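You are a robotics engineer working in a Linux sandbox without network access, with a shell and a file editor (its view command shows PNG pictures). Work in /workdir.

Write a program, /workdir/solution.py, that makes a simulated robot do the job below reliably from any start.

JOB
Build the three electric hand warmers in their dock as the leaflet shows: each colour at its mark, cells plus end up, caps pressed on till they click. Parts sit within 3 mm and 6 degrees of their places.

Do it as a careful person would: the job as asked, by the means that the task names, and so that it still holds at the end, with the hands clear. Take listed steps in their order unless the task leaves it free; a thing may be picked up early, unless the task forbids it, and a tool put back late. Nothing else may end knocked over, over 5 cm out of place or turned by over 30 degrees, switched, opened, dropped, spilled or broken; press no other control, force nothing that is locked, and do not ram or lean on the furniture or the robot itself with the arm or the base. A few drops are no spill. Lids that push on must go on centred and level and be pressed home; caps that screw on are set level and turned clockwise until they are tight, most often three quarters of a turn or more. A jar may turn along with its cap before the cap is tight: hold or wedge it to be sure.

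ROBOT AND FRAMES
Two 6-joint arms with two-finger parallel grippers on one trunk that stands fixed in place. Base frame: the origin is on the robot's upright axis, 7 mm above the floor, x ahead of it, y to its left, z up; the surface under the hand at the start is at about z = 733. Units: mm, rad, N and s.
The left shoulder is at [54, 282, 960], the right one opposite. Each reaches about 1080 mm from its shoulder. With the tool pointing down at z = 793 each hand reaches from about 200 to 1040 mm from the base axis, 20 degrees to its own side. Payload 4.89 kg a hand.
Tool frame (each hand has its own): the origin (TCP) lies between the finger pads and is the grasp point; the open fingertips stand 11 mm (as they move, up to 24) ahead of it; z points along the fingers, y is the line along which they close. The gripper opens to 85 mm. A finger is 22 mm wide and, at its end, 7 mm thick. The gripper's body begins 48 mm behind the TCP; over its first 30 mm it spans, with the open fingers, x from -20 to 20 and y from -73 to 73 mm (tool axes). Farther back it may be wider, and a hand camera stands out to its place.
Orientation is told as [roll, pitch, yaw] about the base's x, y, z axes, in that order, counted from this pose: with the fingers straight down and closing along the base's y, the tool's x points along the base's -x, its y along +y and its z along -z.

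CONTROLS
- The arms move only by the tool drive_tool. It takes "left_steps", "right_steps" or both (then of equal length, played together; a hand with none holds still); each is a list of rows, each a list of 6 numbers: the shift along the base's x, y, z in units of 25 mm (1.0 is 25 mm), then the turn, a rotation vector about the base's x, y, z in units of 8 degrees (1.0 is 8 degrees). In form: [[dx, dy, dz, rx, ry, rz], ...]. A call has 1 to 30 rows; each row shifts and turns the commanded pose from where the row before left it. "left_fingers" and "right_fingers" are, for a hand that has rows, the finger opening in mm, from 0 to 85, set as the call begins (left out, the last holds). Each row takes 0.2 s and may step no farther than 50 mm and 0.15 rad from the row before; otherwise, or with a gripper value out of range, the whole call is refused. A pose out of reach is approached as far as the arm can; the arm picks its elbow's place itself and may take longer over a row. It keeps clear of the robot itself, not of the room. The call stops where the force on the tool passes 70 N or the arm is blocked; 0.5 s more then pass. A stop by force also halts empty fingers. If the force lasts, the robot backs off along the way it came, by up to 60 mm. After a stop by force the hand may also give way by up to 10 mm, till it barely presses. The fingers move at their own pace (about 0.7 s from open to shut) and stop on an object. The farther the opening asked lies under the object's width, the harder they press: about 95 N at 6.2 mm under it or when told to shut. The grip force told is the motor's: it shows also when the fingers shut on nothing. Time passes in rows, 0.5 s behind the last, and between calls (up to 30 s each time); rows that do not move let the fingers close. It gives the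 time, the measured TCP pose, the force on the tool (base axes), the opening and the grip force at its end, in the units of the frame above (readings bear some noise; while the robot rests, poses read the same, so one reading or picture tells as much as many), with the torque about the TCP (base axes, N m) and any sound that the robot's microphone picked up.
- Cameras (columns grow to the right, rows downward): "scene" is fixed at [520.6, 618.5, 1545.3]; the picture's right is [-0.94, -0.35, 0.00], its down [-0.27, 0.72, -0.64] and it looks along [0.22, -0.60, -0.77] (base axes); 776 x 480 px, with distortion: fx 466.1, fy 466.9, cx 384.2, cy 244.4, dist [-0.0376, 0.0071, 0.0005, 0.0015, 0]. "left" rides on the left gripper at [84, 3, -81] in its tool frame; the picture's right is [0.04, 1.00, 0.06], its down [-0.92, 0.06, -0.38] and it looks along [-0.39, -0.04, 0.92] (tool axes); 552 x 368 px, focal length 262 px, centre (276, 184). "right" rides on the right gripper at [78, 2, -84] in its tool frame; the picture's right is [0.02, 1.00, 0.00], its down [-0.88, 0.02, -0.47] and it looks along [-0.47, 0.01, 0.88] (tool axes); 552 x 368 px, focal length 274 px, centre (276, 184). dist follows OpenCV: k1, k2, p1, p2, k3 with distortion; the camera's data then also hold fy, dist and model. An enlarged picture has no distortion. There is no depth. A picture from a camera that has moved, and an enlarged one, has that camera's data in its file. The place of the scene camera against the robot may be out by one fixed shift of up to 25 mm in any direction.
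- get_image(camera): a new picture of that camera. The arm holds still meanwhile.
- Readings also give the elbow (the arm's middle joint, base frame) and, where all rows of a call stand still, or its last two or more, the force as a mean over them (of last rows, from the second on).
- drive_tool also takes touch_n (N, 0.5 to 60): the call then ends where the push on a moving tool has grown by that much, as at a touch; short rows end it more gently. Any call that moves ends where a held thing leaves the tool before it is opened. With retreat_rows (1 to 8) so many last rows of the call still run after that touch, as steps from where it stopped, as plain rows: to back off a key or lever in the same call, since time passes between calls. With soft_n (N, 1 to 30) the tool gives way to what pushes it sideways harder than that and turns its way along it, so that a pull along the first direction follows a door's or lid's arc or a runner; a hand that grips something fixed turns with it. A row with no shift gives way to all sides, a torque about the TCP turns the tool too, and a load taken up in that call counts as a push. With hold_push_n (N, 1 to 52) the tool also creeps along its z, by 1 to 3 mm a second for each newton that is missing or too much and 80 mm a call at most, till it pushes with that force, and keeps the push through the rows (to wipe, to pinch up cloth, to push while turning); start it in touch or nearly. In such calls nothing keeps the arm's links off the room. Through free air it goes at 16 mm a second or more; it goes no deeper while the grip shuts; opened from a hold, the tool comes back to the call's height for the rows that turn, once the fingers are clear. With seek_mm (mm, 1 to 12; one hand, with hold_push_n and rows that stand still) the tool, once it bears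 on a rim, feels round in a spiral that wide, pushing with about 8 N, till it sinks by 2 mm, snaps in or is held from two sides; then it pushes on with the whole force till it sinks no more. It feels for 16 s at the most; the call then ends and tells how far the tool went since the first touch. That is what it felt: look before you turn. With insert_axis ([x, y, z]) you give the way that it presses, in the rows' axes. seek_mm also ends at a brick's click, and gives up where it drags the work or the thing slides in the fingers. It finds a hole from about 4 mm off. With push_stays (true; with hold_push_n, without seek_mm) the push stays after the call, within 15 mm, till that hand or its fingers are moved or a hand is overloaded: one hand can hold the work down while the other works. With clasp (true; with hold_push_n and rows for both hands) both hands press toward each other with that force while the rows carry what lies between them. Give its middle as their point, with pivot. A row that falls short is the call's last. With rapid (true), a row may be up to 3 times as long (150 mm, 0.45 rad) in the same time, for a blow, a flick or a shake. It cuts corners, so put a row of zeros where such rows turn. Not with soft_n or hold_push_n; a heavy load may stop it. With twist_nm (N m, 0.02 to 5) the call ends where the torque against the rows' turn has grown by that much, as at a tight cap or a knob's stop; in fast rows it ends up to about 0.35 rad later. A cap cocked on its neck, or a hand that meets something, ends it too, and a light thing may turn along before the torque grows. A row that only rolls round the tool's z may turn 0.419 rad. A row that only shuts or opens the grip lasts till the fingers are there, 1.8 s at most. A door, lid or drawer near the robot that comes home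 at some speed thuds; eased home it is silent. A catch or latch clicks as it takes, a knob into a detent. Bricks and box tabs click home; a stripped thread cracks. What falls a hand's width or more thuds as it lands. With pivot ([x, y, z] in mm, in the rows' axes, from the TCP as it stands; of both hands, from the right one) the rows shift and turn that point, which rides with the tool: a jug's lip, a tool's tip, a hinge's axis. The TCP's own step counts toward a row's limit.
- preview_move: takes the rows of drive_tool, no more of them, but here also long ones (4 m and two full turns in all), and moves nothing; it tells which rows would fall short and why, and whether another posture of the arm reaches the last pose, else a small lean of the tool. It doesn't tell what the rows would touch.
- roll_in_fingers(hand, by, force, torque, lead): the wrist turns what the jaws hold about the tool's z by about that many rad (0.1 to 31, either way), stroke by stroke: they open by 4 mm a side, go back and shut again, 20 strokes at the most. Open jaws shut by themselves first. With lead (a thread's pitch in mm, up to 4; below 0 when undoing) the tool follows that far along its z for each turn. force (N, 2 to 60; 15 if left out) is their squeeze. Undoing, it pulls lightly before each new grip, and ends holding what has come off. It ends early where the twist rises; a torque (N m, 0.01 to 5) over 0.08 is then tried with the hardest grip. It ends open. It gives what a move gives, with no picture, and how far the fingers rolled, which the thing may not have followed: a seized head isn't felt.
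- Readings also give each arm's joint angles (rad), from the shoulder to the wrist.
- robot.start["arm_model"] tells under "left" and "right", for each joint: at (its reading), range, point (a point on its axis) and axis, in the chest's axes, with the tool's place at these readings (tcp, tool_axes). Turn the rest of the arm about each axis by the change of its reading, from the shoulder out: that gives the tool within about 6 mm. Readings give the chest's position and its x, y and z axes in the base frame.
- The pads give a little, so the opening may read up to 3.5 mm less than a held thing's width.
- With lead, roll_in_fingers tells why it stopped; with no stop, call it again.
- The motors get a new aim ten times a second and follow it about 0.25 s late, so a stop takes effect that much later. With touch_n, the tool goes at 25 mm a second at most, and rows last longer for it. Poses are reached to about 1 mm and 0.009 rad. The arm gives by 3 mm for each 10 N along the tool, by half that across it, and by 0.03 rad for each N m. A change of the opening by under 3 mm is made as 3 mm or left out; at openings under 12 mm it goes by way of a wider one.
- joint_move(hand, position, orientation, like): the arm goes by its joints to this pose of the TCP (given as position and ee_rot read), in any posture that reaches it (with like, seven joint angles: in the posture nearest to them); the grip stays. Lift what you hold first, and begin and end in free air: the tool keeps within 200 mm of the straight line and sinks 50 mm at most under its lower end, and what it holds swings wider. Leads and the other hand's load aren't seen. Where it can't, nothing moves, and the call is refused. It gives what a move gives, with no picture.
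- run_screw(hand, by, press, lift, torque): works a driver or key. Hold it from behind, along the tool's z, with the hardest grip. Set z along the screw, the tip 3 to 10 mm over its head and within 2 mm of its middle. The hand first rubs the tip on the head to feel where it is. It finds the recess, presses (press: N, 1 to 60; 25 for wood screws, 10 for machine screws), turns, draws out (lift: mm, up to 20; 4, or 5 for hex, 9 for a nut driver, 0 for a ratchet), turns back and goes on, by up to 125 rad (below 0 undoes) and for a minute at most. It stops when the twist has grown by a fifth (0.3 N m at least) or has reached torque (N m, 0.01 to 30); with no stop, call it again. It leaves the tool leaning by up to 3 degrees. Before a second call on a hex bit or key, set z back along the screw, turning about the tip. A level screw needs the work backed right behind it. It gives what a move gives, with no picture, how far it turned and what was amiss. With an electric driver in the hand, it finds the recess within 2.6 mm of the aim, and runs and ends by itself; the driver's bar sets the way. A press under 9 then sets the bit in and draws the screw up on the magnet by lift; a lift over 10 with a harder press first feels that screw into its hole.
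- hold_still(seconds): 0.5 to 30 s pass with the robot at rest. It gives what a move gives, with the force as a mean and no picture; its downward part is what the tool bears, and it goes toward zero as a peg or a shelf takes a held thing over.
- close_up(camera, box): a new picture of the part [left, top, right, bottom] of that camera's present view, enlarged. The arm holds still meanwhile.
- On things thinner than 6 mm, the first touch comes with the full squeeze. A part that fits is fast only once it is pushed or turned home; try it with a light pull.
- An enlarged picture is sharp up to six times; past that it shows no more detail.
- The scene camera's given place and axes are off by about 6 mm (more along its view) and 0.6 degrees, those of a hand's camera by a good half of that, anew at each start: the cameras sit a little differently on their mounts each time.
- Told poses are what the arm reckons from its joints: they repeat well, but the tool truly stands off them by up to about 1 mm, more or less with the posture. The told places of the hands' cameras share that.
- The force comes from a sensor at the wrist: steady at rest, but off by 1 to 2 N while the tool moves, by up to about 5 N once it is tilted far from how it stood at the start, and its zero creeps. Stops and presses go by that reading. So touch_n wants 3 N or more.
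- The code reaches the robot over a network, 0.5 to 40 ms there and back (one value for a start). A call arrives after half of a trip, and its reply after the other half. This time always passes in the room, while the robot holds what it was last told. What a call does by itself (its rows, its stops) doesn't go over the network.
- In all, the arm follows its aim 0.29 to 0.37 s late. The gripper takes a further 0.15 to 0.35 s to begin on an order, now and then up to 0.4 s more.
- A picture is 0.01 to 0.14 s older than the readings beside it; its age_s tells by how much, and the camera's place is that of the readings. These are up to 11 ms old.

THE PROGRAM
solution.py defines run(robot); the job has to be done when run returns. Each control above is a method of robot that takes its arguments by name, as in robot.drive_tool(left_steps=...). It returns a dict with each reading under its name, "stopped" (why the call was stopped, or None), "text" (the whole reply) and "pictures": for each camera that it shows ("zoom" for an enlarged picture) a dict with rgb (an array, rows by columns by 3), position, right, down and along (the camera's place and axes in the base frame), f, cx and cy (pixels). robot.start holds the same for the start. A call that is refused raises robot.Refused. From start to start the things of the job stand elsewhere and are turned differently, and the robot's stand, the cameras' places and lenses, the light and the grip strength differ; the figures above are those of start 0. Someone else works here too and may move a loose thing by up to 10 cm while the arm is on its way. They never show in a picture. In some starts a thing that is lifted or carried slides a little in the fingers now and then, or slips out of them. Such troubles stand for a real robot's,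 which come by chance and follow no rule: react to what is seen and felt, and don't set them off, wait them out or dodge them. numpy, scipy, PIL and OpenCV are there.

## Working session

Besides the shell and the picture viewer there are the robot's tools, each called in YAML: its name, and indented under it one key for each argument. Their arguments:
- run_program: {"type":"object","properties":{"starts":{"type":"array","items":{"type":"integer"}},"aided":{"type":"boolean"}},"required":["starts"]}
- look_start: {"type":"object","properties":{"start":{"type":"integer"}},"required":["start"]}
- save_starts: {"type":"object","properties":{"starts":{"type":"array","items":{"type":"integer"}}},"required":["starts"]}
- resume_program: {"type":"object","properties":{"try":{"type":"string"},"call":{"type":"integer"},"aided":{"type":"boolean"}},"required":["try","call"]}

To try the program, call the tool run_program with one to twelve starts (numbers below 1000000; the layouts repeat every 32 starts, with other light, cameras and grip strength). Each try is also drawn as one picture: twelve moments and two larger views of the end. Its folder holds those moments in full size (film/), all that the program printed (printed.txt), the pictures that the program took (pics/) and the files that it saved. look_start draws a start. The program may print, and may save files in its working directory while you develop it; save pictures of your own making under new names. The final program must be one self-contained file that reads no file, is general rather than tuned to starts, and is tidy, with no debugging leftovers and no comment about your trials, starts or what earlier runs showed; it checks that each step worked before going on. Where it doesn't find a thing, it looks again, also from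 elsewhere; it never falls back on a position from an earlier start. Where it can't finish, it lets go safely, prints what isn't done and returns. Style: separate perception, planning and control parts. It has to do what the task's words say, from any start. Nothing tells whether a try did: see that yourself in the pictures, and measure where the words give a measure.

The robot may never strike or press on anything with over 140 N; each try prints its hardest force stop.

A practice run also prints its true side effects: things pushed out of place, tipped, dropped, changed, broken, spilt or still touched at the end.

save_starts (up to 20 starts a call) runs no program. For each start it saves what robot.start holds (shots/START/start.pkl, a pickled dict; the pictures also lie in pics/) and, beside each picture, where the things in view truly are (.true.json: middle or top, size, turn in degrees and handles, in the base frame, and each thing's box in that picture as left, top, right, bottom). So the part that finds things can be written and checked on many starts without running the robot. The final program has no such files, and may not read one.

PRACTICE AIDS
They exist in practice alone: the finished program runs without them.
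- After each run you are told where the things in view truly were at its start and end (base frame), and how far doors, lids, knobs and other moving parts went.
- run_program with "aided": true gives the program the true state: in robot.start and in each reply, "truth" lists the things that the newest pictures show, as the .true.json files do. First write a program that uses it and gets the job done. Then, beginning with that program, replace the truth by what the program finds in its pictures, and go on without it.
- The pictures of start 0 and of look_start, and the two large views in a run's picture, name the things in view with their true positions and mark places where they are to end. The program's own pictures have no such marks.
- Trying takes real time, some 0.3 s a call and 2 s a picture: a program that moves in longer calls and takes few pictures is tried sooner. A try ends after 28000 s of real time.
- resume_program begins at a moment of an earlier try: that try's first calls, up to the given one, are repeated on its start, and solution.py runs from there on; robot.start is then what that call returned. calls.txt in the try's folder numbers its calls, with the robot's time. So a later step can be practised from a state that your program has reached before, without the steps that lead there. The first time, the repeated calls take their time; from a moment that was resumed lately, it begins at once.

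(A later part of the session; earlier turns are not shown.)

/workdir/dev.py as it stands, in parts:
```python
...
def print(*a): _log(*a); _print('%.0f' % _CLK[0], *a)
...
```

```bash
cd /workdir && sed -n 1560,1890p solution.py
```

```text
    def righting(self, tipped):
        """Costs that leave only those grips with which a tipped part can be turned a quarter toward upright."""
        angles = np.degrees(np.arccos(-self.tools[:, :, 2, 2].clip(-1, 1)))
        return dict.fromkeys(SIDES, np.where(np.abs(angles - (90 * tipped - 45)) < 6, 15.0 * tipped, np.inf))


@dataclass
class Move:
    """Taking a part and bringing it to a seat, or else to a spot on the table where it can be taken better.

    `grasp` and `release` are the tool's poses in the frames of the part and of its goal.
    """
    cost: float
    side: str
    width: float
    grasp: np.ndarray
    release: np.ndarray
    part: Part
    seat: Seat = None
    spot: np.ndarray = None

    @property
    def spin(self):
        """The turn about its own axis with which the part arrives at its goal."""
        return self.release @ inverse(self.grasp)


@dataclass
class Drag:
    """Sliding a part by `pull` under the shut fingertips, which are set on it in the pose `tool`."""
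    part: Part
    pull: np.ndarray
    side: str
    tool: np.ndarray


class Planner:
    DETOUR = 3.0  # the cost of setting a part down on the way

    def __init__(self, bench, cameras):
        self.bench, self.cameras = bench, cameras
        self.grasps = {kind: Grasps(kind, shape, bench.scale) for kind, shape in bench.shapes.items()}

    def release_pose(self, seat):
        return shift(z=SLACK.get(seat.kind, 0.0)) @ self.bench.part_at(seat).pose

    def next_plan(self, kind):
        """The best Move or Drag toward filling the open seats of this kind, or None.

        First the dock is cleared.  Where no grasp has room to spare, a part is dragged into the open
        or else felt for; the other way round with cells, which roll.
        """
        choices = [[part] for part in self.bench.strays()] + [[part for part in self.bench.loose if part.kind == kind]]
        tight = [functools.partial(self.best_move, give=give) for give in (2.0, 4.0)]
        ways = [self.best_move] + ([*tight, self.best_drag] if kind == "cell" else [self.best_drag, *tight])
        return next(filter(None, (way(parts) for way in ways for parts in choices if parts)), None)

    def best_move(self, parts, give=0.0):
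        """The best move for one of some parts of one kind, or None."""
        kind = parts[0].kind
        grasps, seats = self.grasps[kind], self.bench.open_seats(kind)
        terrain = Terrain(self.bench, but=parts[0] if len(parts) == 1 else None)
        taking = [grasps.costs_at(Terrain(self.bench, part, give), part.pose) for part in parts]
        leaving = [grasps.costs_at(terrain, self.release_pose(seat)) for seat in seats]
        moves = [[Move(*grasps.best(take, leave), part, seat) for seat, leave in zip(seats, leaving)]
                 for part, take in zip(parts, taking)]
        table = [[min(move.cost, 50) + 1000 * (not move.seat.takes(move.part)) for move in row] for row in moves]
        for row, column in sorted(zip(*linear_sum_assignment(table)), key=lambda pair: table[pair[0]][pair[1]]):
            options = [moves[row][column]] if kind == self.bench.step() else []
            if not options or options[0].cost > 2.5 * self.DETOUR:
                options += self.detours(parts[row], taking[row], leaving[column])
            move = min(options, key=lambda move: move.cost, default=None)
            if move and np.isfinite(move.cost):
                return move
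        return None

    def detours(self, part, taking, leaving):
        """Moves that set the part down on the table, no more tipped than it is, costed all the way to its seat."""
        grasps, terrain = self.grasps[part.kind], Terrain(self.bench, but=part)
        for there in self.spots(part):
            if there.tipped <= part.tipped:
                costs = grasps.costs_at(terrain, there.pose)
                move = Move(*grasps.best(taking, costs), part, spot=there.pose)
                onward = grasps.righting(there.tipped) if there.tipped else leaving
                move.cost += self.DETOUR + grasps.best(costs, onward)[0]
                yield move

    def spots(self, part):
        """The part in all the poses in which it could rest on free places of the table."""
        for place, rest in itertools.product(self.free_places(part), rests_of(part.kind)):
            for yaw in range(0, 1 if part.kind == "cell" and rest != "broad side" else RESTS[rest][1], 45):
                yield replace(part, pose=shift(*place, self.bench.table) @ turn(z=yaw) @ resting(part.shape, rest))

    def free_places(self, part, count=3):
        """Roomy places on the bare table, near the part and the dock."""
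        grid = self.bench.grid
        free = self.bench.bare & (self.bench.relief(grid, self.bench.outlines(but=part)) < self.bench.table + 1)
        room = ndimage.distance_transform_edt(free) * grid.step
        places, room = grid.places(*np.nonzero(room > 50)), room[room > 50]
        wanted = (self.bench.dock[:2, 3] + part.middle[:2]) / 2 * [0, 0.6] + [640, 0]
        worth = np.minimum(room, 100) - 0.25 * np.linalg.norm(places - wanted, axis=1)
        for _ in range(count):
            if len(places):
                best = places[worth.argmax()]
                yield best
                apart = np.linalg.norm(places - best, axis=1) > 110
                places, worth = places[apart], worth[apart]

    def laying_aside(self, side, part, tool, width):
        """The tool pose that lays the held part on a free place of the table, upright if it can be."""
        spots = list(self.spots(part))
        tools = np.array([there.pose @ inverse(part.pose) @ tool for there in spots])
        costs = Terrain(self.bench).costs(tools, width + FINGER_GAP)[side]
        return tools[(costs + [10 * there.tipped for there in spots]).argmin()]

    def way_in(self, side, kind, meeting, grasp, opening):
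        """The tool poses that lead a part into its mate, leaning to the side that suits the arm best."""
        steps = np.array(CORNER_FIRST if kind == "shell" else STRAIGHT_IN)
        ways = np.array([[meeting @ nudge(step) @ grasp for step in steps * [x, y, 1, y, x, 1]]
                         for x, y in itertools.product((1, -1), repeat=2)])
        costs = Terrain(self.bench).costs(ways[:, 1], opening, rise=10)[side].clip(0, 100)
        return ways[(costs + Posture(side, ways[:, 1]).stretch / 100).argmin()]

    def viewing(self, point, direction):
        """The arm and tool pose from which a camera sees the point from about that direction."""
        turns = [turn(z=yaw) @ turn(y=tilt) @ FINGERS_DOWN for yaw in range(0, 360, 15) for tilt in range(-40, 31, 10)]
        terrain, options = Terrain(self.bench), []
        for (side, camera), distance in itertools.product(self.cameras.items(), (230, 310)):
            tools = shift(*point) @ np.array(turns) @ shift(*-apply(camera.mount, [0, -0.15 * distance, distance]))
            askew = 1 - unit((tools @ camera.mount)[:, :3, 3] - point) @ unit(direction)
            costs = terrain.costs(shift(z=-20) @ tools, FULL_OPENING, rise=20)[side] + 40 * askew
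            options.append((costs.min(), side, tools[costs.argmin()]))
        return min(options, key=lambda option: option[0])[1:]

    def pressing(self, point, opening, yaws, pull=0 * UP):
        """The arm and tool pose that put the fingertips' lower edge on the point, free for a pull; or None."""
        tools = np.array([shift(*point) @ turn(z=yaw) @ turn(y=tilt) @ FINGERS_DOWN
                          for yaw in yaws for tilt in range(-36, 37, 6)])
        corners = carried(tools, pad_shape(opening).corners)
        lowest = corners[..., 2] < corners[..., 2].min(1, keepdims=True) + 0.01
        tools[:, :3, 3] += point - (corners * lowest[..., None]).sum(1) / lowest.sum(1, keepdims=True)
        terrain = Terrain(self.bench)
        stages = [terrain.costs(shift(*share * pull + 4 * UP) @ tools, opening, rise=30) for share in (0, 0.5, 1)]
        costs = {side: sum(stage[side] for stage in stages) for side in SIDES}
        side = min(SIDES, key=lambda side: costs[side].min())
        return (side, tools[costs[side].argmin()]) if np.isfinite(costs[side].min()) else None

    def pulls(self, part):
        """Level shifts that let the part be taken or give it more room, the best first; cells go only lengthwise."""
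        terrain = Terrain(self.bench, but=part)
        free = terrain.widened[0] < part.corners[:, 2].min() + 3.5
        room = (ndimage.distance_transform_edt(free) - ndimage.distance_transform_edt(~free)) * terrain.grid.step
        elbow_room = ndimage.distance_transform_edt(terrain.widened[0] < self.bench.table + 70) * terrain.grid.step
        outline = apply(part.pose, box_surface(part.shape.low, part.shape.high, 6))

        def gain(pull):
            cells = terrain.grid.cells(outline + np.linspace(0, 1, 6)[:, None, None] * pull)
            gaps = room[cells].clip(None, 40)
            if gaps.min() < min(gaps[0].min(), 0) - 2.5:
                return 0.0
            ease = gaps.min(1) + gaps.mean(1) + 0.5 * elbow_room[cells].clip(None, 120).mean(1)
            costs = self.grasps[part.kind].costs_at(terrain, shift(*pull) @ part.pose)
            holds = sum((cost < 8).sum() for cost in costs.values())
            return ease[1:].mean() - ease[0] - 0.1 * pull[0] + 3 * min(holds, 10)

        angles = heading(part.pose[:3, 2]) + np.arange(0, 360, 180 if part.kind == "cell" else 20)
        pulls = np.array([apply(turn(z=angle), [length, 0, 0]) for angle in angles for length in (70, 45, 20)])
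        gains = np.array([gain(pull) for pull in pulls])
        return pulls[np.argsort(-gains)[:min((gains > 2).sum(), 8)]]

    def best_drag(self, parts):
        """The best drag for one of the parts, if it is low enough not to topple; or None."""
        for part in parts:
            if part.merit > 0.6 and np.ptp(part.corners[:, 2]) < 40:
                length = part.pose[:3, part.shape.size.argmax()] * part.shape.size.max()
                for share, pull in itertools.product((0, 0.35, -0.35), self.pulls(part)):
                    point = np.r_[(part.middle + share * length)[:2], part.corners[:, 2].max()]
                    reach = self.pressing(point, 0.0, range(0, 360, 15), pull)
                    if reach:
                        return Drag(part, pull, *reach)
        return None


LOOKING_HEIGHT = WORK_LEVEL + 280


def survey_poses(side, trays, repeat):
    """Where one arm looks from to cover its half of the workplace, which the trays mark out.

    Each repeat looks from other places.
    """
    right, *_, left = sorted((tray.mean(0) for tray in trays), key=lambda middle: middle[1])
    aside = 35 * np.sin([2 * repeat, repeat])
    frame = shift(*(right + left) / 2 + aside, LOOKING_HEIGHT) @ turn(z=heading(left - right) - 90)
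    stations = [(-340, 130, 0), (-340, 340, 0), (-340, 540, 0), (-230, 420, 0), (-230, 250, 0), (-230, 80, 0),
                (-90, 80, 0), (-90, 250, 0), (-90, 420, 0), (50, 420, 0), (50, 250, 0), (50, 80, 0),
                (50, 150, -130), (50, 290, -130), (20, 400, -110)]
    return within_reach(side, [frame @ shift(x, y * SIDES[side]) @ turn(z=yaw * SIDES[side]) @ FINGERS_DOWN
                               for x, y, yaw in stations])


def inspection_poses(place):
    """The arm that is nearer to a place, and three poses from which it sees the place from different sides."""
    side = "left" if place[1] > 0 else "right"
    frame = shift(*place[:2], LOOKING_HEIGHT) @ turn(z=heading(place - SHOULDER * [1, SIDES[side], 1]))
    return side, within_reach(side, [frame @ shift(x, y) @ turn(-y / 10, tilt) @ FINGERS_DOWN
                                     for x, y, tilt in ((-60, 110, -12), (70, 0, -6), (-60, -110, -12))])


# ======================================================================================
# Control
# ======================================================================================

class Setback(Exception):
    """A step did not work out, in the given tool pose if that may have been the reason."""

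    def __init__(self, what, tool=None):
        super().__init__(what)
        self.tool = tool


class Bump(Setback):
    """An arm came down on something; `outline` tells about where its top is."""

    def __init__(self, what, tool, side):
        super().__init__(what, tool)
        self.outline = Posture(side, tool[None]).spine[0, 3:6] - (ARM_RADIUS - 30) * UP


class Arm:
    """One arm with its gripper and camera."""

    SQUEEZE = 5.0  # the fingers are told to close this far under a part's width

    def __init__(self, robot, side):
        self.robot, self.side = robot, side
        self.snaps = 0
        self.load = None  # the part in the hand, with its pose in the tool frame
        self.read(robot.start)
        self.aim = self.pose
        self.camera = Camera(robot.start["pictures"][side], self.pose)

    def read(self, reply):
        self.pose = shift(*reply[f"{self.side}_position"])
        self.pose[:3, :3] = Rotation.from_euler("xyz", reply[f"{self.side}_ee_rot"]).as_matrix() @ FINGERS_DOWN[:3, :3]
        self.force = np.array(reply[f"{self.side}_contact_force"], float)
        self.opening = reply[f"{self.side}_opening"]
        self.holding = reply[f"{self.side}_finger_force"] > 6 and self.opening > 5
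        sounds = " ".join(line for line in reply["text"].splitlines() if line.startswith("heard"))
        self.snaps += "snap" in sounds or "click" in sounds

    def follow(self, poses, pace=48.0, fingers=None, **options):
        """Drives through the poses, `pace` mm a row at most; tells whether it got to the end."""
        rows, aims = [], [self.aim]
        for pose in poses:
            start = aims[-1]
            step = np.r_[pose[:3, 3] - start[:3, 3], as_vector(pose @ inverse(start))[3:]]
            count = int(np.ceil(max(np.linalg.norm(step[:3]) / pace, np.linalg.norm(step[3:]) / 8.4) - 1e-6))
            for share in np.arange(1, count + 1) / max(count, 1):
                rows.append((step / count / [25, 25, 25, 8, 8, 8]).tolist())
                aims.append(placed(turn(*share * step[3:]) @ start, start[:3, 3] + share * step[:3]))
        rows.append([0.0] * 6)
        if fingers is not None:
            options[f"{self.side}_fingers"] = float(np.clip(fingers, 0, FULL_OPENING))
        for first in range(0, len(rows), 30):
            reply = self.robot.drive_tool(**{f"{self.side}_steps": rows[first:first + 30]}, **options)
            self.read(reply)
            if self.load and not self.holding:
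                lost, self.load, self.aim = self.load, None, self.pose
                raise Setback(f"the {lost} slipped out of the fingers")
            if "leant on" in reply["text"] and aims[-1][2, 3] < aims[0][2, 3]:
                self.aim = self.pose
                raise Bump(f"the {self.side} arm touched something", self.pose, self.side)
            if reply["stopped"]:
                self.aim = self.pose
                return False
        # The arm keeps its own aim; it can differ from the reading only by the arm's small steps.
        limit = np.repeat([0.6, 0.3], 3)
        self.aim = self.pose @ nudge(as_vector(inverse(self.pose) @ aims[-1]).clip(-limit, limit))
        return True

    def go(self, poses, pace=48.0, fingers=None):
        """Drives through poses in free air."""
        if not self.follow(poses, pace, fingers):
            raise Setback(f"the {self.side} arm was stopped on its way")

    def distance_to(self, pose):
        return np.linalg.norm((self.pose - pose)[:3, 3])

    def boxes(self, load=False):
        """Boxes round the hand where it now is, and round its load if that is asked for."""
        hand = [(self.pose, *box) for box in gripper_boxes(self.opening)]
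        return hand + ([self.carried().box] if load and self.load else [])

    def carried(self):
        """The part in the hand, where it now is."""
        return replace(self.load, pose=self.pose @ self.load.pose)

    def rise(self, height, pace=20.0):
        return self.follow([shift(z=height) @ self.aim], pace)

    def feel_to(self, pose, force):
        """Goes slowly to the pose, but stops at a touch; tells whether it got there."""
        return self.follow([pose], pace=5.0, touch_n=force)

    def set_fingers(self, opening):
        self.follow([], fingers=opening)

    def let_go(self):
        """Opens the fingers a little and lifts them clear of the part."""
        top = self.carried().corners[:, 2].max()
        self.load = None
        self.set_fingers(self.opening + FINGER_GAP)
        self.rise(top + 25 - apply(self.pose, pad_shape(self.opening).corners)[:, 2].min())

    def look(self):
        return View(self.robot.get_image(camera=self.side)["pictures"][self.side], self.camera, self.opening)

    def look_at(self, point, radius):
        """An enlarged view of a ball of this radius round the point."""
        x, y, depth = apply(inverse(self.pose @ self.camera.mount), point)
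        frame = self.camera.frame
        half = frame / 2 * np.clip(2 * radius * self.camera.focal / depth / frame[1], 1 / 6, 1)
        middle = np.clip(self.camera.centre + self.camera.focal * np.array([x, y]) / depth, half, frame - half)
        box = np.rint([*(middle - half), *(middle + half)]).astype(int).tolist()
        return View(self.robot.close_up(camera=self.side, box=box)["pictures"]["zoom"], self.camera, self.opening)


# ======================================================================================
# The job
```

```bash
cd /workdir && sed -n 1886,2231p solution.py
```

```text
        return View(self.robot.close_up(camera=self.side, box=box)["pictures"]["zoom"], self.camera, self.opening)


# ======================================================================================
# The job
# ======================================================================================

class Job:
    MOST_SETBACKS = 7  # for one part
    MOST_MOVES = 6  # for one part
    MOST_PRESS, MOST_CAP_PRESS = 53.0, 62.0
    MOST_PROUD = 1.8  # a part that stands higher is pressed
    TOLERANCE = 2.8
    TRIES = ((0, 0), (0, 0), (0, 1.3), (0, -1.3), (1.3, 0), (-1.3, 0))  # sideways offsets

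    def __init__(self, robot):
        self.robot = robot
        self.arms = {side: Arm(robot, side) for side in SIDES}
        self.bench = self.planner = None

    # ---- getting about ----

    def travel(self, arm, goal, fingers=None):
        """Brings the arm to a pose in free air, with the other arm out of the way."""
        for other in self.arms.values():
            if other is not arm:
                self.park(other)
        self.cross(arm, goal, fingers)

    def park(self, arm):
        if arm.distance_to(parking_pose(arm.side)) > 10:
            self.cross(arm, parking_pose(arm.side), FULL_OPENING)

    def cross(self, arm, goal, fingers=None):
        poses = [goal]
        if self.bench:
            poses = Terrain(self.bench).path(arm.side, arm.aim, goal, max(arm.opening, fingers or 0), arm.load)
        arm.go(poses, 25.0 if arm.load else 48.0, fingers)

    # ---- looking ----

    def locate_trays(self):
        picture = self.robot.get_image(camera="scene")["pictures"]["scene"]
        views = [View(picture, Camera(picture, np.eye(4)))]
        for x, y in ((560, 280), (680, 120), (680, 440)):
            for side, arm in self.arms.items():
                self.travel(arm, shift(x, y * SIDES[side], 1120) @ turn(y=-10) @ FINGERS_DOWN)
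                views.append(arm.look())
            trays = find_trays(views, WORK_LEVEL + TRAY_RIM)
            if len(trays) >= 2:
                return trays
        raise Setback("the trays are not to be seen")

    def survey(self, repeat):
        """Looks the whole workplace over, starting with both arms parked, and brings the bench up to date."""
        far_views = [arm.look() for arm in self.arms.values()]
        trays = self.bench.trays if self.bench else self.locate_trays()
        overview = []
        for side, arm in reversed(self.arms.items()):
            for pose in survey_poses(side, trays, repeat):
                self.travel(arm, pose, FULL_OPENING)
                overview.append(arm.look())
        if self.bench:
            self.bench.review(overview)
        else:
            self.locate_fixtures(overview)
        self.bench.loose, views = [], overview
        for find in (self.bench.resting_candidates, self.bench.askew_candidates):
            candidates = find(overview)
            views = views + self.inspect(self.bench.shortlist(candidates, 0.36, spare=1))
            self.bench.take_stock(self.bench.loose + candidates, views)
        self.bench.map_obstacles(overview + far_views)

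    def locate_fixtures(self, overview):
        found = find_dock(overview)
        if found is None:
            raise Setback("the dock is not to be seen")
        bench = Bench(overview, *calibrate(overview, *found))
        if len(bench.trays) < 2:
            raise Setback("the trays are not to be seen")
        self.bench, self.planner = bench, Planner(bench, {side: arm.camera for side, arm in self.arms.items()})

    def inspect(self, parts):
        """Enlarged views of all the parts, each from several sides, and of both ends of those that lie."""
        places, views = np.array(sorted((part.middle for part in parts), key=lambda place: -place[1])), []
        while len(places):
            group = np.linalg.norm(places - places[0], axis=1) < 300
            side, poses = inspection_poses((places[group].min(0) + places[group].max(0)) / 2)
            for pose in poses:
                self.travel(self.arms[side], pose, FULL_OPENING)
                left = places[group]
                while len(left):
                    near = np.linalg.norm(left - left[0], axis=1) < 75
                    views.append(self.arms[side].look_at((left[near].min(0) + left[near].max(0)) / 2, 75))
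                    left = left[~near]
            places = places[~group]
        return views + [self.look_from(end * part.pose[:3, 2] + UP, part.middle)
                        for part in parts if part.tipped == 1 for end in (TOP, BOTTOM)]

    def face(self, direction, point):
        """Brings an arm to where it sees the point from about that direction; tells which arm."""
        side, tool = self.planner.viewing(point, direction)
        self.travel(self.arms[side], tool, FULL_OPENING)
        return self.arms[side]

    def look_from(self, direction, point):
        return self.face(direction, point).look_at(point, 50)

    def watch(self, arm, point):
        """Exact views of a point over the dock, by the arm that is there and by the parked one."""
        other = next(other for other in self.arms.values() if other is not arm)
        return self.bench.registered([arm.look_at(point, 60), other.look_at(point, 60)], arm.boxes(load=True))

    # ---- taking and placing ----

    def take(self, arm, move):
        """Looks at the part from close above, and takes hold of it."""
        part, tool = move.part, move.part.pose @ move.grasp
        tips = apply(tool, pad_shape(move.width).corners)[:, 2].min()
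        rise = part.corners[:, 2].max() - tips
        way = unit(UP - tool[:3, 1] * tool[2, 1])
        self.travel(arm, shift(*way * (rise + 25)) @ tool, move.width + FINGER_GAP)
        view = arm.look_at(part.middle, 48)
        seen = refit(part, [view], [1.5, 1.5, 0.7, 0.3, 0.3, 3], self.bench.blockers(but=part))
        if seen.merit < 0.5 or np.linalg.norm(seen.middle - part.middle) > 5:
            raise Setback(f"the {part} is no longer where it was", tool)
        tool = seen.pose @ move.grasp
        arm.go([shift(*way * (rise + 6)) @ tool], pace=12.0)
        arm.feel_to(tool, 6)
        if arm.distance_to(tool) > 3.2:
            raise Setback(f"the fingers met something on their way to the {part}", tool)
        pinch = [0, 0, fingertip(move.width)]
        x, _, z = apply(inverse(arm.pose) @ tool, pinch) - pinch
        arm.set_fingers(move.width - arm.SQUEEZE)
        if not arm.holding or abs(arm.opening - move.width) > 3.5:
            arm.set_fingers(max(arm.opening, move.width) + FINGER_GAP)
            raise Setback(f"the fingers did not get the {part}", tool)
        self.bench.loose.remove(part)
        arm.load = replace(part, pose=shift(x, 0, z) @ inverse(move.grasp))

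    def check_hold(self, arm, views, goal):
        """Measures how the part sits between the fingers, before it is lowered to the goal."""
        pinch = shift(*apply(arm.pose, [0, 0, fingertip(arm.opening) - 6])) @ turn(z=heading(arm.pose[:3, 1]) - 90)
        blockers = arm.boxes() + self.bench.blockers() + self.bench.obstacle_boxes()
        seen = refit_held(arm.carried(), pinch, views, blockers)
        if seen.merit < 0.5:
            raise Setback(f"the {seen} does not sit in the fingers as it should", goal)
        if wrong_way_up(seen, views, blockers):
            arm.load = arm.load.end_for_end()
            raise Setback(f"the {seen} is the wrong way up")
        arm.load.pose = inverse(arm.pose) @ seen.pose

    def set_down(self, arm, spot):
        """Puts the part on the table, and sees that it stays there."""
        planned = spot @ inverse(arm.load.pose)
        self.travel(arm, shift(z=LOAD_ROOM) @ planned)
        self.check_hold(arm, [arm.look_at(arm.carried().middle, 50)], planned)
        arm.feel_to(shift(z=-1) @ spot @ inverse(arm.load.pose), 4)
        part = replace(arm.load, pose=spot)
        arm.let_go()
        self.find_again(arm, [part])

    def draw_out(self, arm, part, pull, tool):
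        """Slides a part into the open under the shut fingertips."""
        self.travel(arm, shift(z=25) @ tool, 0.0)
        arm.go([shift(z=7) @ tool], pace=10.0)
        if not arm.follow([shift(z=-10) @ tool], pace=1.5, touch_n=4):
            arm.follow([shift(*pull) @ arm.aim], pace=3.0, hold_push_n=4, insert_axis=[0, 0, -1])
            arm.aim = arm.pose
        arm.rise(35, pace=8.0)
        self.bench.loose.remove(part)
        self.find_again(arm, [replace(part, pose=shift(*share * pull) @ part.pose) for share in np.linspace(1, 0, 9)])

    def find_again(self, arm, guesses):
        """Sees where a part lies that the arm has just left."""
        place = guesses[0].middle
        views = [arm.look_at(place, 48)]
        views.append(self.look_from(np.cross(UP, unit(views[0].eye - place)) + UP, place))
        part = max((judged(refit(guess, views), views) for guess in guesses), key=lambda fit: fit.merit)
        if part.merit < 0.5:
            raise Setback(f"the {part} is not where it was put")
        self.bench.loose.append(part)

    def insert(self, arm, seat, spin):
        """Lines the part up with its seat by sight and lowers it in by feel."""
        bench, entry = self.bench, ENTRY[seat.kind] * self.bench.scale
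        home = bench.aim_for(seat, "core")
        planned = home @ spin @ inverse(arm.load.pose)
        self.travel(arm, shift(z=entry + LOAD_ROOM) @ planned)
        for x, y in self.TRIES:
            views = self.watch(arm, apply(home, [0, 0, entry + LOAD_ROOM / 2]))
            self.check_hold(arm, views, planned)
            if seat.kind == "cap" and len(views) > 1:
                self.check_bridge(*bench.fellows(seat, "bridge"), arm, views)
            grasp = spin @ inverse(arm.load.pose)
            if angle_between((home @ grasp)[:3, 2], planned[:3, 2]) > 15:
                break
            meeting = bench.aim_for(seat, MATES[seat.kind]) @ shift(x, y, entry)
            above, *way = self.planner.way_in(arm.side, seat.kind, meeting, grasp, arm.opening)
            snaps = arm.snaps
            if arm.feel_to(above, 6) and arm.follow(way, pace=2.5, touch_n=7):
                self.lower(arm, home, grasp)
            height = arm.carried().pose[2, 3] - home[2, 3]
            if height < entry - min(entry / 2, 14):
                arm.let_go()
                seat.filled, seat.clicked = True, arm.snaps > snaps
                return
            arm.rise(entry + LOAD_ROOM - height, pace=10.0)
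        raise Setback(f"the {arm.load} does not go into its place", planned)

    def lower(self, arm, home, grasp):
        """Lowers an entered part as far as the hand has room; where it catches, it is eased to each side in turn."""
        room = -Terrain(self.bench).intrusion(apply(home @ grasp, hand_points(round(arm.opening + FINGER_GAP))), 0)
        mouth = home[2, 3] + ENTRY[arm.load.kind] * self.bench.scale
        for x, y in self.TRIES:
            tool = home @ shift(x, y, max(-1.0, 1.0 - room)) @ grasp
            arrived = arm.follow([shift(z=arm.aim[2, 3] - tool[2, 3]) @ tool, tool], pace=2.5, touch_n=7)
            if arrived or not home[2, 3] + 3.4 < arm.carried().pose[2, 3] < mouth - 8:
                return
            arm.rise(3)

    def check_bridge(self, seat, arm, views):
        """Sees that a bridge, which lies loose on its cells, is still in place before it is covered.

        The cap hides much of it, so a doubt that a closer look has settled is not raised again.
        """
        offset = self.bench.offset_in(seat, views, arm.boxes(load=True))
        if not seat.doubted and (offset is None or offset[2] > self.TOLERANCE):
            seat.done, seat.doubted = False, True
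            raise Setback(f"the {seat} seems to have shifted")

    def check_seat(self, seat, over=None):
        """Tells how proud the seat's part stands, as seen by the arm that is over it or else from either side."""
        bench, top = self.bench, self.bench.part_at(seat).top
        beside = (self.face(UP + slant * bench.dock[:3, 1], top) for slant in (0.6, -0.6))
        for arm in itertools.chain([over] if over else [], beside):
            seat.offset = bench.offset_in(seat, self.watch(arm, top - 15 * UP), arm.boxes())
            if seat.offset is not None:
                return seat.offset[2]
        seat.filled = False
        raise Setback(f"the {seat} is not in its place")

    def press(self, seat):
        """Presses on the part's top until it snaps or the force is at its limit; tells which arm did."""
        part = self.bench.part_at(seat)
        force = self.MOST_CAP_PRESS if seat.kind == "cap" else self.MOST_PRESS
        opening = {"shell": part.shape.size[1] - 4, "cap": 12.0}.get(seat.kind, 0.0)
        yaws = heading(part.pose[:3, 0]) + np.arange(0, 360, 180 if seat.kind == "shell" else 15)
        plan = self.planner.pressing(part.top, opening, yaws)
        if plan is None:
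            raise Setback(f"the {seat} cannot be reached from above")
        arm, tool = self.arms[plan[0]], plan[1]
        self.travel(arm, shift(z=seat.offset[2] + 20) @ tool, opening)
        arm.go([shift(z=seat.offset[2] + 8) @ tool], pace=10.0)
        snaps, unloaded = arm.snaps, arm.force[2]
        arm.feel_to(shift(z=-3) @ tool, 5)
        for _ in range(30):
            push = arm.force[2] - unloaded
            enough = arm.snaps > snaps or push > force - 3 or arm.pose[2, 3] < tool[2, 3] - 4
            if enough or not arm.rise(-np.clip((force - push) / 4, 1, 3.5), pace=1.5):
                break
        arm.rise(push / 2 + 25, pace=12.0)
        seat.clicked |= arm.snaps > snaps
        return arm

    def finish(self, seat, over=None):
        """Sees that the part is home, pressing it where it is not; a cap is pressed until it clicks."""
        proud = self.check_seat(seat, over)
        for _ in range(2):
            if proud > self.MOST_PROUD or (seat.kind == "cap" and not seat.clicked):
                proud = self.check_seat(seat, self.press(seat))
        if proud > self.TOLERANCE:
            raise Setback(f"the {seat} does not go home")
        if seat.kind == "cap" and not seat.clicked:
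            print(f"The {seat} is pressed fully down, but no click was heard.")
        seat.done = True

    def advance(self):
        """Does the next thing toward the step whose turn it is."""
        kind = self.bench.step()
        for seat in self.bench.seats:
            if seat.filled and not seat.done:
                return self.finish(seat)
        plan = self.planner.next_plan(kind)
        if plan is None:
            raise Setback(f"no {kind} is to be found where it can be taken")
        arm = self.arms[plan.side]
        if isinstance(plan, Drag):
            return self.draw_out(arm, plan.part, plan.pull, plan.tool)
        self.take(arm, plan)
        if plan.seat is None:
            return self.set_down(arm, plan.spot @ plan.spin)
        self.insert(arm, plan.seat, plan.spin)
        return self.finish(plan.seat, arm)

    # ---- the whole ----

    def withdraw(self):
        """Lifts the hands clear, puts down what is still held and parks the arms."""
        for arm in self.arms.values():
            if arm.pose[2, 3] < WORK_LEVEL + 200:
                arm.rise(70)
            if arm.load:
                tool = self.planner.laying_aside(arm.side, arm.carried(), arm.pose, arm.opening)
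                self.travel(arm, shift(z=40) @ tool)
                arm.feel_to(shift(z=-10) @ tool, 4)
                arm.let_go()
                arm.rise(50)
            self.park(arm)

    def undone(self):
        return [str(seat) for seat in self.bench.seats if not seat.done] if self.bench else ["everything"]

    def progress(self):
        return len(self.bench.seated()) if self.bench else 0

    def build(self):
        """Works through the steps; after each setback it looks the workplace over anew."""
        setbacks = collections.Counter()
        while setbacks[self.progress()] <= self.MOST_SETBACKS + 1:
            try:
                self.withdraw()
                if not self.undone() or setbacks[self.progress()] >= self.MOST_SETBACKS:
                    return
                self.survey(sum(setbacks.values()))
                if len(self.bench.loose) + self.progress() < len(self.bench.seats) and setbacks[self.progress()] < 3:
                    raise Setback("not all parts are to be seen")
                moves = collections.Counter()
                while self.undone():
                    moves[self.progress()] += 1
                    if moves[self.progress()] > self.MOST_MOVES:
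                        raise Setback(f"no {self.bench.step()} gets any nearer to its place")
                    self.advance()
            except (Setback, self.robot.Refused, ValueError, cv2.error) as setback:
                print(f"Setback: {setback}.")
                setbacks[self.progress()] += 1
                if self.bench and getattr(setback, "tool", None) is not None:
                    self.bench.awkward.append(setback.tool)
                if self.bench and isinstance(setback, Bump):
                    self.bench.bumps.append(setback.outline)


def run(robot):
    job = Job(robot)
    job.build()
    print("Not done: " + ", ".join(job.undone()) + "." if job.undone() else "All three warmers are built.")
```

run_program:
  starts: [26,27,28,29,30,31]
  aided: false

```text
start 26: the program ran to its end; ended at 707 s after 453 calls; force stops 0; side effects: none; picture: runs/033_start26/film.png
truly, at the start (base frame, mm): pink heater core middle [866.0, 369.0, 779.0], turned -108.0 degrees; pink metal shell middle [745.0, 303.0, 770.0], turned 63.0 degrees; rechargeable cell middle [998.0, -185.0, 779.0], turned 91.0 degrees; rechargeable cell middle [985.0, -256.0, 779.0], turned -11.0 degrees; contact bridge middle [705.0, -173.0, 749.0], turned -109.0 degrees; teal heater core middle [915.0, 292.0, 779.0], turned -147.0 degrees; teal metal shell middle [806.0, 395.0, 770.0], turned -46.0 degrees; rechargeable cell middle [973.0, -320.0, 779.0], turned 145.0 degrees; rechargeable cell middle [885.0, -166.0, 779.0], turned -116.0 degrees; contact bridge middle [831.0, -185.0, 755.0], turned -39.0 degrees; purple heater core middle [854.0, 465.0, 779.0], turned 24.0 degrees; purple metal shell middle [826.0, 271.0, 770.0], turned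 116.0 degrees; rechargeable cell middle [926.0, -263.0, 779.0], turned 72.0 degrees; rechargeable cell middle [928.0, -311.0, 779.0], turned 171.0 degrees; contact bridge middle [763.0, -322.0, 749.0], turned -67.0 degrees; pink warmer cap middle [715.0, 418.0, 765.0], turned 15.0 degrees
truly, at the end (base frame, mm): pink heater core middle [812.0, 106.0, 786.0], turned 128.0 degrees; pink metal shell middle [812.0, 106.0, 789.0], turned -52.0 degrees; teal heater core middle [861.0, 42.0, 786.0], turned 127.0 degrees; teal metal shell middle [861.0, 42.0, 789.0], turned -53.0 degrees; purple heater core middle [910.0, -21.0, 786.0], turned -53.0 degrees; purple metal shell middle [910.0, -21.0, 789.0], turned 128.0 degrees; pink warmer cap middle [812.0, 106.0, 826.0], turned -52.0 degrees; teal warmer cap middle [861.0, 42.0, 826.0], turned -52.0 degrees; purple warmer cap middle [910.0, -21.0, 826.0], turned 127.0 degrees; mug middle [611.0, -469.0, 790.0], turned 17.0 degrees
All three warmers are built.

start 27: the program ran to its end; ended at 681 s after 451 calls; force stops 0; side effects: none; picture: runs/033_start27/film.png
truly, at the start (base frame, mm): pink heater core middle [924.0, 166.0, 779.0], turned -28.0 degrees; pink metal shell middle [830.0, 95.0, 769.0], turned -105.0 degrees; rechargeable cell middle [886.0, -418.0, 780.0], turned 131.0 degrees; rechargeable cell middle [942.0, -380.0, 774.0], turned -3.0 degrees; contact bridge middle [689.0, -503.0, 755.0], turned 158.0 degrees; teal heater core middle [903.0, 76.0, 779.0], turned -105.0 degrees; teal metal shell middle [788.0, 264.0, 769.0], turned 26.0 degrees; rechargeable cell middle [916.0, -537.0, 774.0], turned 160.0 degrees; rechargeable cell middle [838.0, -368.0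, 780.0], turned 42.0 degrees; contact bridge middle [580.0, -311.0, 749.0], turned -50.0 degrees; purple heater core middle [949.0, 247.0, 781.0], turned 119.0 degrees; purple metal shell middle [867.0, 231.0, 769.0], turned 162.0 degrees; rechargeable cell middle [789.0, -384.0, 780.0], turned -128.0 degrees; rechargeable cell middle [825.0, -431.0, 780.0], turned -37.0 degrees; contact bridge middle [571.0, -524.0, 749.0], turned -60.0 degrees; pink warmer cap middle [851.0, 164.0, 764.0], turned 127.0 degrees
truly, at the end (base frame, mm): pink heater core middle [843.0, -62.0, 787.0], turned -96.0 degrees; pink metal shell middle [843.0, -62.0, 791.0], turned -96.0 degrees; teal heater core middle [834.0, -145.0, 787.0], turned -96.0 degrees; teal metal shell middle [834.0, -145.0, 791.0], turned 84.0 degrees; purple heater core middle [825.0, -228.0, 787.0], turned 84.0 degrees; purple metal shell middle [825.0, -229.0, 791.0], turned 84.0 degrees; pink warmer cap middle [843.0, -62.0, 829.0], turned 83.0 degrees; teal warmer cap middle [834.0, -145.0, 829.0], turned -96.0 degrees; purple warmer cap middle [825.0, -228.0, 829.0], turned 84.0 degrees
All three warmers are built.

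start 28: the program ran to its end; ended at 683 s after 451 calls; force stops 0; side effects: none; picture: runs/033_start28/film.png
truly, at the start (base frame, mm): pink heater core middle [827.0, 291.0, 784.0], turned 168.0 degrees; pink metal shell middle [847.0, 200.0, 774.0], turned 92.0 degrees; rechargeable cell middle [991.0, -245.0, 784.0], turned -26.0 degrees; rechargeable cell middle [976.0, -350.0, 784.0], turned -62.0 degrees; contact bridge middle [798.0, -391.0, 760.0], turned -81.0 degrees; teal heater core middle [937.0, 225.0, 784.0], turned 13.0 degrees; teal metal shell middle [862.0, 358.0, 774.0], turned -52.0 degrees; rechargeable cell middle [910.0, -423.0, 784.0], turned 96.0 degrees; rechargeable cell middle [870.0, -245.0, 784.0], turned -20.0 degrees; contact bridge middle [725.0, -385.0, 755.0], turned -117.0 degrees; purple heater core middle [883.0, 283.0, 784.0], turned -125.0 degrees; purple metal shell middle [947.0, 398.0, 774.0], turned 96.0 degrees; rechargeable cell middle [845.0, -323.0, 784.0], turned 137.0 degrees; rechargeable cell middle [924.0, -374.0, 784.0], turned 161.0 degrees; contact bridge middle [717.0, -195.0, 755.0], turned 155.0 degrees; pink warmer cap middle [760.0, 375.0, 769.0], turned 175.0 degrees
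truly, at the end (base frame, mm): pink heater core middle [836.0, 61.0, 791.0], turned 138.0 degrees; pink metal shell middle [836.0, 61.0, 795.0], turned 138.0 degrees; rechargeable cell middle [844.0, 54.0, 805.0], turned -62.0 degrees; teal heater core middle [896.0, 7.0, 791.0], turned -42.0 degrees; teal metal shell middle [896.0, 7.0, 795.0], turned 138.0 degrees; purple heater core middle [955.0, -46.0, 791.0], turned 138.0 degrees; purple metal shell middle [955.0, -47.0, 795.0], turned 138.0 degrees; contact bridge middle [955.0, -46.0, 834.0], turned 138.0 degrees; pink warmer cap middle [836.0, 61.0, 832.0], turned -42.0 degrees; teal warmer cap middle [896.0, 7.0, 832.0], turned -42.0 degrees; purple warmer cap middle [955.0, -46.0, 832.0], turned 138.0 degrees; mug middle [598.0, 476.0, 795.0], turned -91.0 degrees
All three warmers are built.

start 29: the program ran to its end; ended at 759 s after 517 calls; force stops 0; side effects: none; picture: runs/033_start29/film.png
truly, at the start (base frame, mm): pink heater core middle [807.0, 176.0, 769.0], turned 110.0 degrees; pink metal shell middle [862.0, 235.0, 759.0], turned -110.0 degrees; rechargeable cell middle [885.0, -237.0, 770.0], turned 63.0 degrees; rechargeable cell middle [955.0, -370.0, 764.0], turned 70.0 degrees; contact bridge middle [726.0, -243.0, 745.0], turned 29.0 degrees; teal heater core middle [760.0, 344.0, 769.0], turned 40.0 degrees; teal metal shell middle [705.0, 251.0, 759.0], turned 89.0 degrees; rechargeable cell middle [910.0, -453.0, 764.0], turned 36.0 degrees; rechargeable cell middle [836.0, -213.0, 770.0], turned 15.0 degrees; contact bridge middle [621.0, -434.0, 739.0], turned -87.0 degrees; purple heater core middle [832.0, 346.0, 769.0], turned 133.0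 degrees; purple metal shell middle [895.0, 309.0, 762.0], turned 158.0 degrees; rechargeable cell middle [847.0, -263.0, 770.0], turned 152.0 degrees; rechargeable cell middle [843.0, -331.0, 770.0], turned -103.0 degrees; contact bridge middle [684.0, -447.0, 739.0], turned -18.0 degrees; pink warmer cap middle [594.0, 331.0, 749.0], turned -41.0 degrees
truly, at the end (base frame, mm): pink heater core middle [856.0, 56.0, 777.0], turned -117.0 degrees; pink metal shell middle [856.0, 56.0, 781.0], turned -117.0 degrees; contact bridge middle [856.0, 57.0, 821.0], turned 64.0 degrees; teal heater core middle [820.0, -17.0, 777.0], turned 64.0 degrees; teal metal shell middle [820.0, -17.0, 781.0], turned 64.0 degrees; contact bridge middle [783.0, -91.0, 821.0], turned 64.0 degrees; purple heater core middle [783.0, -91.0, 777.0], turned -117.0 degrees; purple metal shell middle [783.0, -91.0, 781.0], turned -116.0 degrees; contact bridge middle [820.0, -17.0, 821.0], turned -117.0 degrees; pink warmer cap middle [856.0, 56.0, 819.0], turned 63.0 degrees; teal warmer cap middle [820.0, -17.0, 819.0], turned -116.0 degrees; purple warmer cap middle [783.0, -91.0, 819.0], turned -116.0 degrees
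Setback: the purple cap is no longer where it was.
All three warmers are built.

start 30: the program ran to its end; ended at 1131 s after 801 calls; force stops 0; side effects: none; picture: runs/033_start30/film.png
truly, at the start (base frame, mm): pink heater core middle [901.0, 285.0, 783.0], turned -175.0 degrees; pink metal shell middle [893.0, 355.0, 773.0], turned -34.0 degrees; rechargeable cell middle [935.0, -185.0, 783.0], turned -74.0 degrees; rechargeable cell middle [979.0, -240.0, 777.0], turned 67.0 degrees; contact bridge middle [798.0, -180.0, 759.0], turned 25.0 degrees; teal heater core middle [806.0, 289.0, 783.0], turned -109.0 degrees; teal metal shell middle [713.0, 424.0, 773.0], turned -66.0 degrees; rechargeable cell middle [871.0, -306.0, 783.0], turned 109.0 degrees; rechargeable cell middle [857.0, -194.0, 783.0], turned -79.0 degrees; contact bridge middle [701.0, -190.0, 753.0], turned 139.0 degrees; purple heater core middle [852.0, 436.0, 783.0], turned 103.0 degrees; purple metal shell middle [797.0, 357.0, 773.0], turned -74.0 degrees; rechargeable cell middle [826.0, -224.0, 783.0], turned 155.0 degrees; rechargeable cell middle [843.0, -313.0, 783.0], turned -140.0 degrees; contact bridge middle [756.0, -298.0, 759.0], turned -30.0 degrees; pink warmer cap middle [559.0, 345.0, 762.0], turned -33.0 degrees
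truly, at the end (base frame, mm): pink heater core middle [772.0, 119.0, 790.0], turned 131.0 degrees; pink metal shell middle [773.0, 119.0, 794.0], turned -49.0 degrees; teal heater core middle [824.0, 58.0, 790.0], turned 131.0 degrees; teal metal shell middle [825.0, 58.0, 794.0], turned -49.0 degrees; rechargeable cell middle [779.0, 112.0, 804.0], turned -60.0 degrees; purple heater core middle [878.0, -3.0, 790.0], turned 131.0 degrees; purple metal shell middle [877.0, -3.0, 794.0], turned -49.0 degrees; rechargeable cell middle [817.0, 66.0, 804.0], turned 173.0 degrees; pink warmer cap middle [772.0, 119.0, 831.0], turned -49.0 degrees; teal warmer cap middle [824.0, 58.0, 831.0], turned -49.0 degrees; purple warmer cap middle [878.0, -3.0, 831.0], turned 131.0 degrees; lid middle [446.0, 509.0, 956.0], turned 12.0 degrees; water bottle middle [446.0, 509.0, 853.0], turned 12.0 degrees; pen pot middle [609.0, -407.0, 795.0], turned 22.0 degrees
Setback: the teal core slipped out of the fingers.
Setback: the cell slipped out of the fingers.
Setback: the cell slipped out of the fingers.
All three warmers are built.

start 31: the program ran to its end; ended at 708 s after 470 calls; force stops 0; side effects: none; picture: runs/033_start31/film.png
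truly, at the start (base frame, mm): pink heater core middle [1016.0, 188.0, 772.0], turned 122.0 degrees; pink metal shell middle [881.0, 306.0, 763.0], turned 2.0 degrees; rechargeable cell middle [892.0, -320.0, 773.0], turned 158.0 degrees; rechargeable cell middle [933.0, -410.0, 767.0], turned 149.0 degrees; contact bridge middle [642.0, -265.0, 743.0], turned 141.0 degrees; teal heater core middle [991.0, 90.0, 772.0], turned -164.0 degrees; teal metal shell middle [994.0, 296.0, 763.0], turned 151.0 degrees; rechargeable cell middle [921.0, -499.0, 767.0], turned 122.0 degrees; rechargeable cell middle [832.0, -264.0, 773.0], turned -18.0 degrees; contact bridge middle [719.0, -396.0, 749.0], turned 147.0 degrees; purple heater core middle [1053.0, 254.0, 772.0], turned 66.0 degrees; purple metal shell middle [866.0, 238.0, 763.0], turned 179.0 degrees; rechargeable cell middle [797.0, -328.0, 773.0], turned -179.0 degrees; rechargeable cell middle [841.0, -416.0, 773.0], turned -15.0 degrees; contact bridge middle [586.0, -409.0, 743.0], turned -143.0 degrees; pink warmer cap middle [901.0, 143.0, 758.0], turned 43.0 degrees
truly, at the end (base frame, mm): pink heater core middle [819.0, -30.0, 780.0], turned 128.0 degrees; pink metal shell middle [819.0, -30.0, 783.0], turned -52.0 degrees; teal heater core middle [869.0, -93.0, 780.0], turned 128.0 degrees; teal metal shell middle [869.0, -93.0, 783.0], turned 128.0 degrees; purple heater core middle [917.0, -156.0, 780.0], turned 128.0 degrees; purple metal shell middle [917.0, -156.0, 783.0], turned 128.0 degrees; pink warmer cap middle [819.0, -30.0, 820.0], turned -52.0 degrees; teal warmer cap middle [869.0, -93.0, 820.0], turned 128.0 degrees; purple warmer cap middle [917.0, -156.0, 820.0], turned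 -52.0 degrees; mug middle [704.0, 485.0, 784.0], turned -130.0 degrees
All three warmers are built.
```

View /workdir/runs/033_start30/film.png

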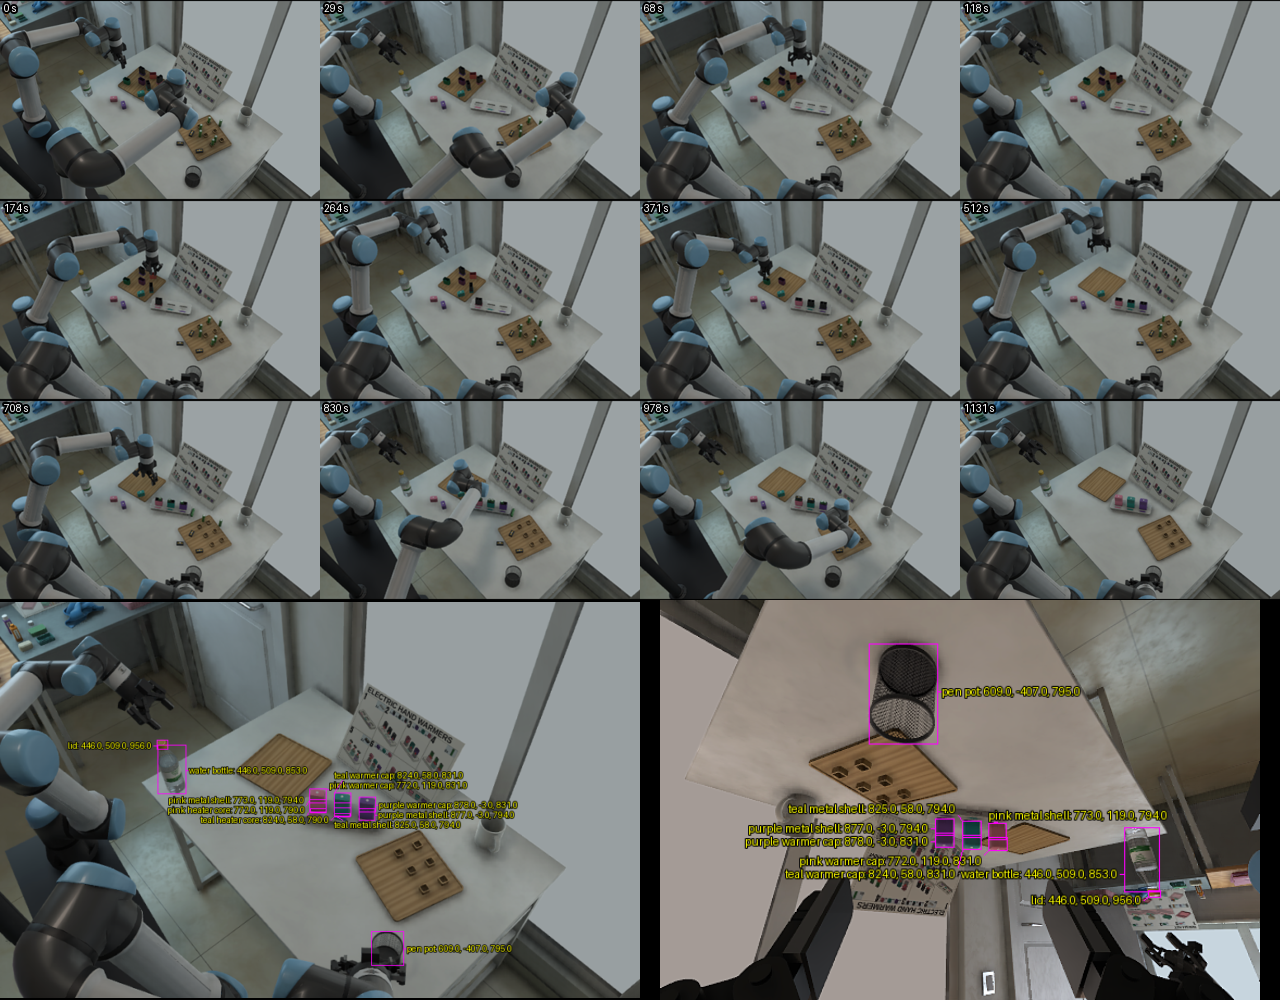

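```bash
cd /workdir && ls runs/033_start30 runs/033_start30/film && python3 -c "
from PIL import Image
import glob
for f in sorted(glob.glob('runs/033_start30/film/*')): print(f, Image.open(f).size)
print(Image.open('runs/033_start30/film.png').size)"; head -5 runs/033_start30/calls.txt; for s in 26 27 28 29 30 31; do echo == $s; cat runs/033_start$s/printed.txt; done; sha256sum solution.py
```

```text
runs/033_start30:
calls.txt
film
film.png
pics
printed.txt
solution.py

runs/033_start30/film:
00_0s.png
01_29s.png
02_68s.png
03_118s.png
04_174s.png
05_264s.png
06_371s.png
07_512s.png
08_708s.png
09_830s.png
10_978s.png
11_1131s.png
runs/033_start30/film/00_0s.png (640, 400)
runs/033_start30/film/01_29s.png (640, 400)
runs/033_start30/film/02_68s.png (640, 400)
runs/033_start30/film/03_118s.png (640, 400)
runs/033_start30/film/04_174s.png (640, 400)
runs/033_start30/film/05_264s.png (640, 400)
runs/033_start30/film/06_371s.png (640, 400)
runs/033_start30/film/07_512s.png (640, 400)
runs/033_start30/film/08_708s.png (640, 400)
runs/033_start30/film/09_830s.png (640, 400)
runs/033_start30/film/10_978s.png (640, 400)
runs/033_start30/film/11_1131s.png (640, 400)
(1280, 1000)
1 2.5 s drive_tool
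2 5.0 s drive_tool
3 5.0 s get_image
4 5.0 s get_image
5 5.1 s get_image
== 26
All three warmers are built.
== 27
All three warmers are built.
== 28
All three warmers are built.
== 29
Setback: the purple cap is no longer where it was.
All three warmers are built.
== 30
Setback: the teal core slipped out of the fingers.
Setback: the cell slipped out of the fingers.
Setback: the cell slipped out of the fingers.
All three warmers are built.
== 31
All three warmers are built.
dd7822894bba9ad4f9ee87edb4592fad9752541563f0c424cd0cc4ab01a06c9a  solution.py
```

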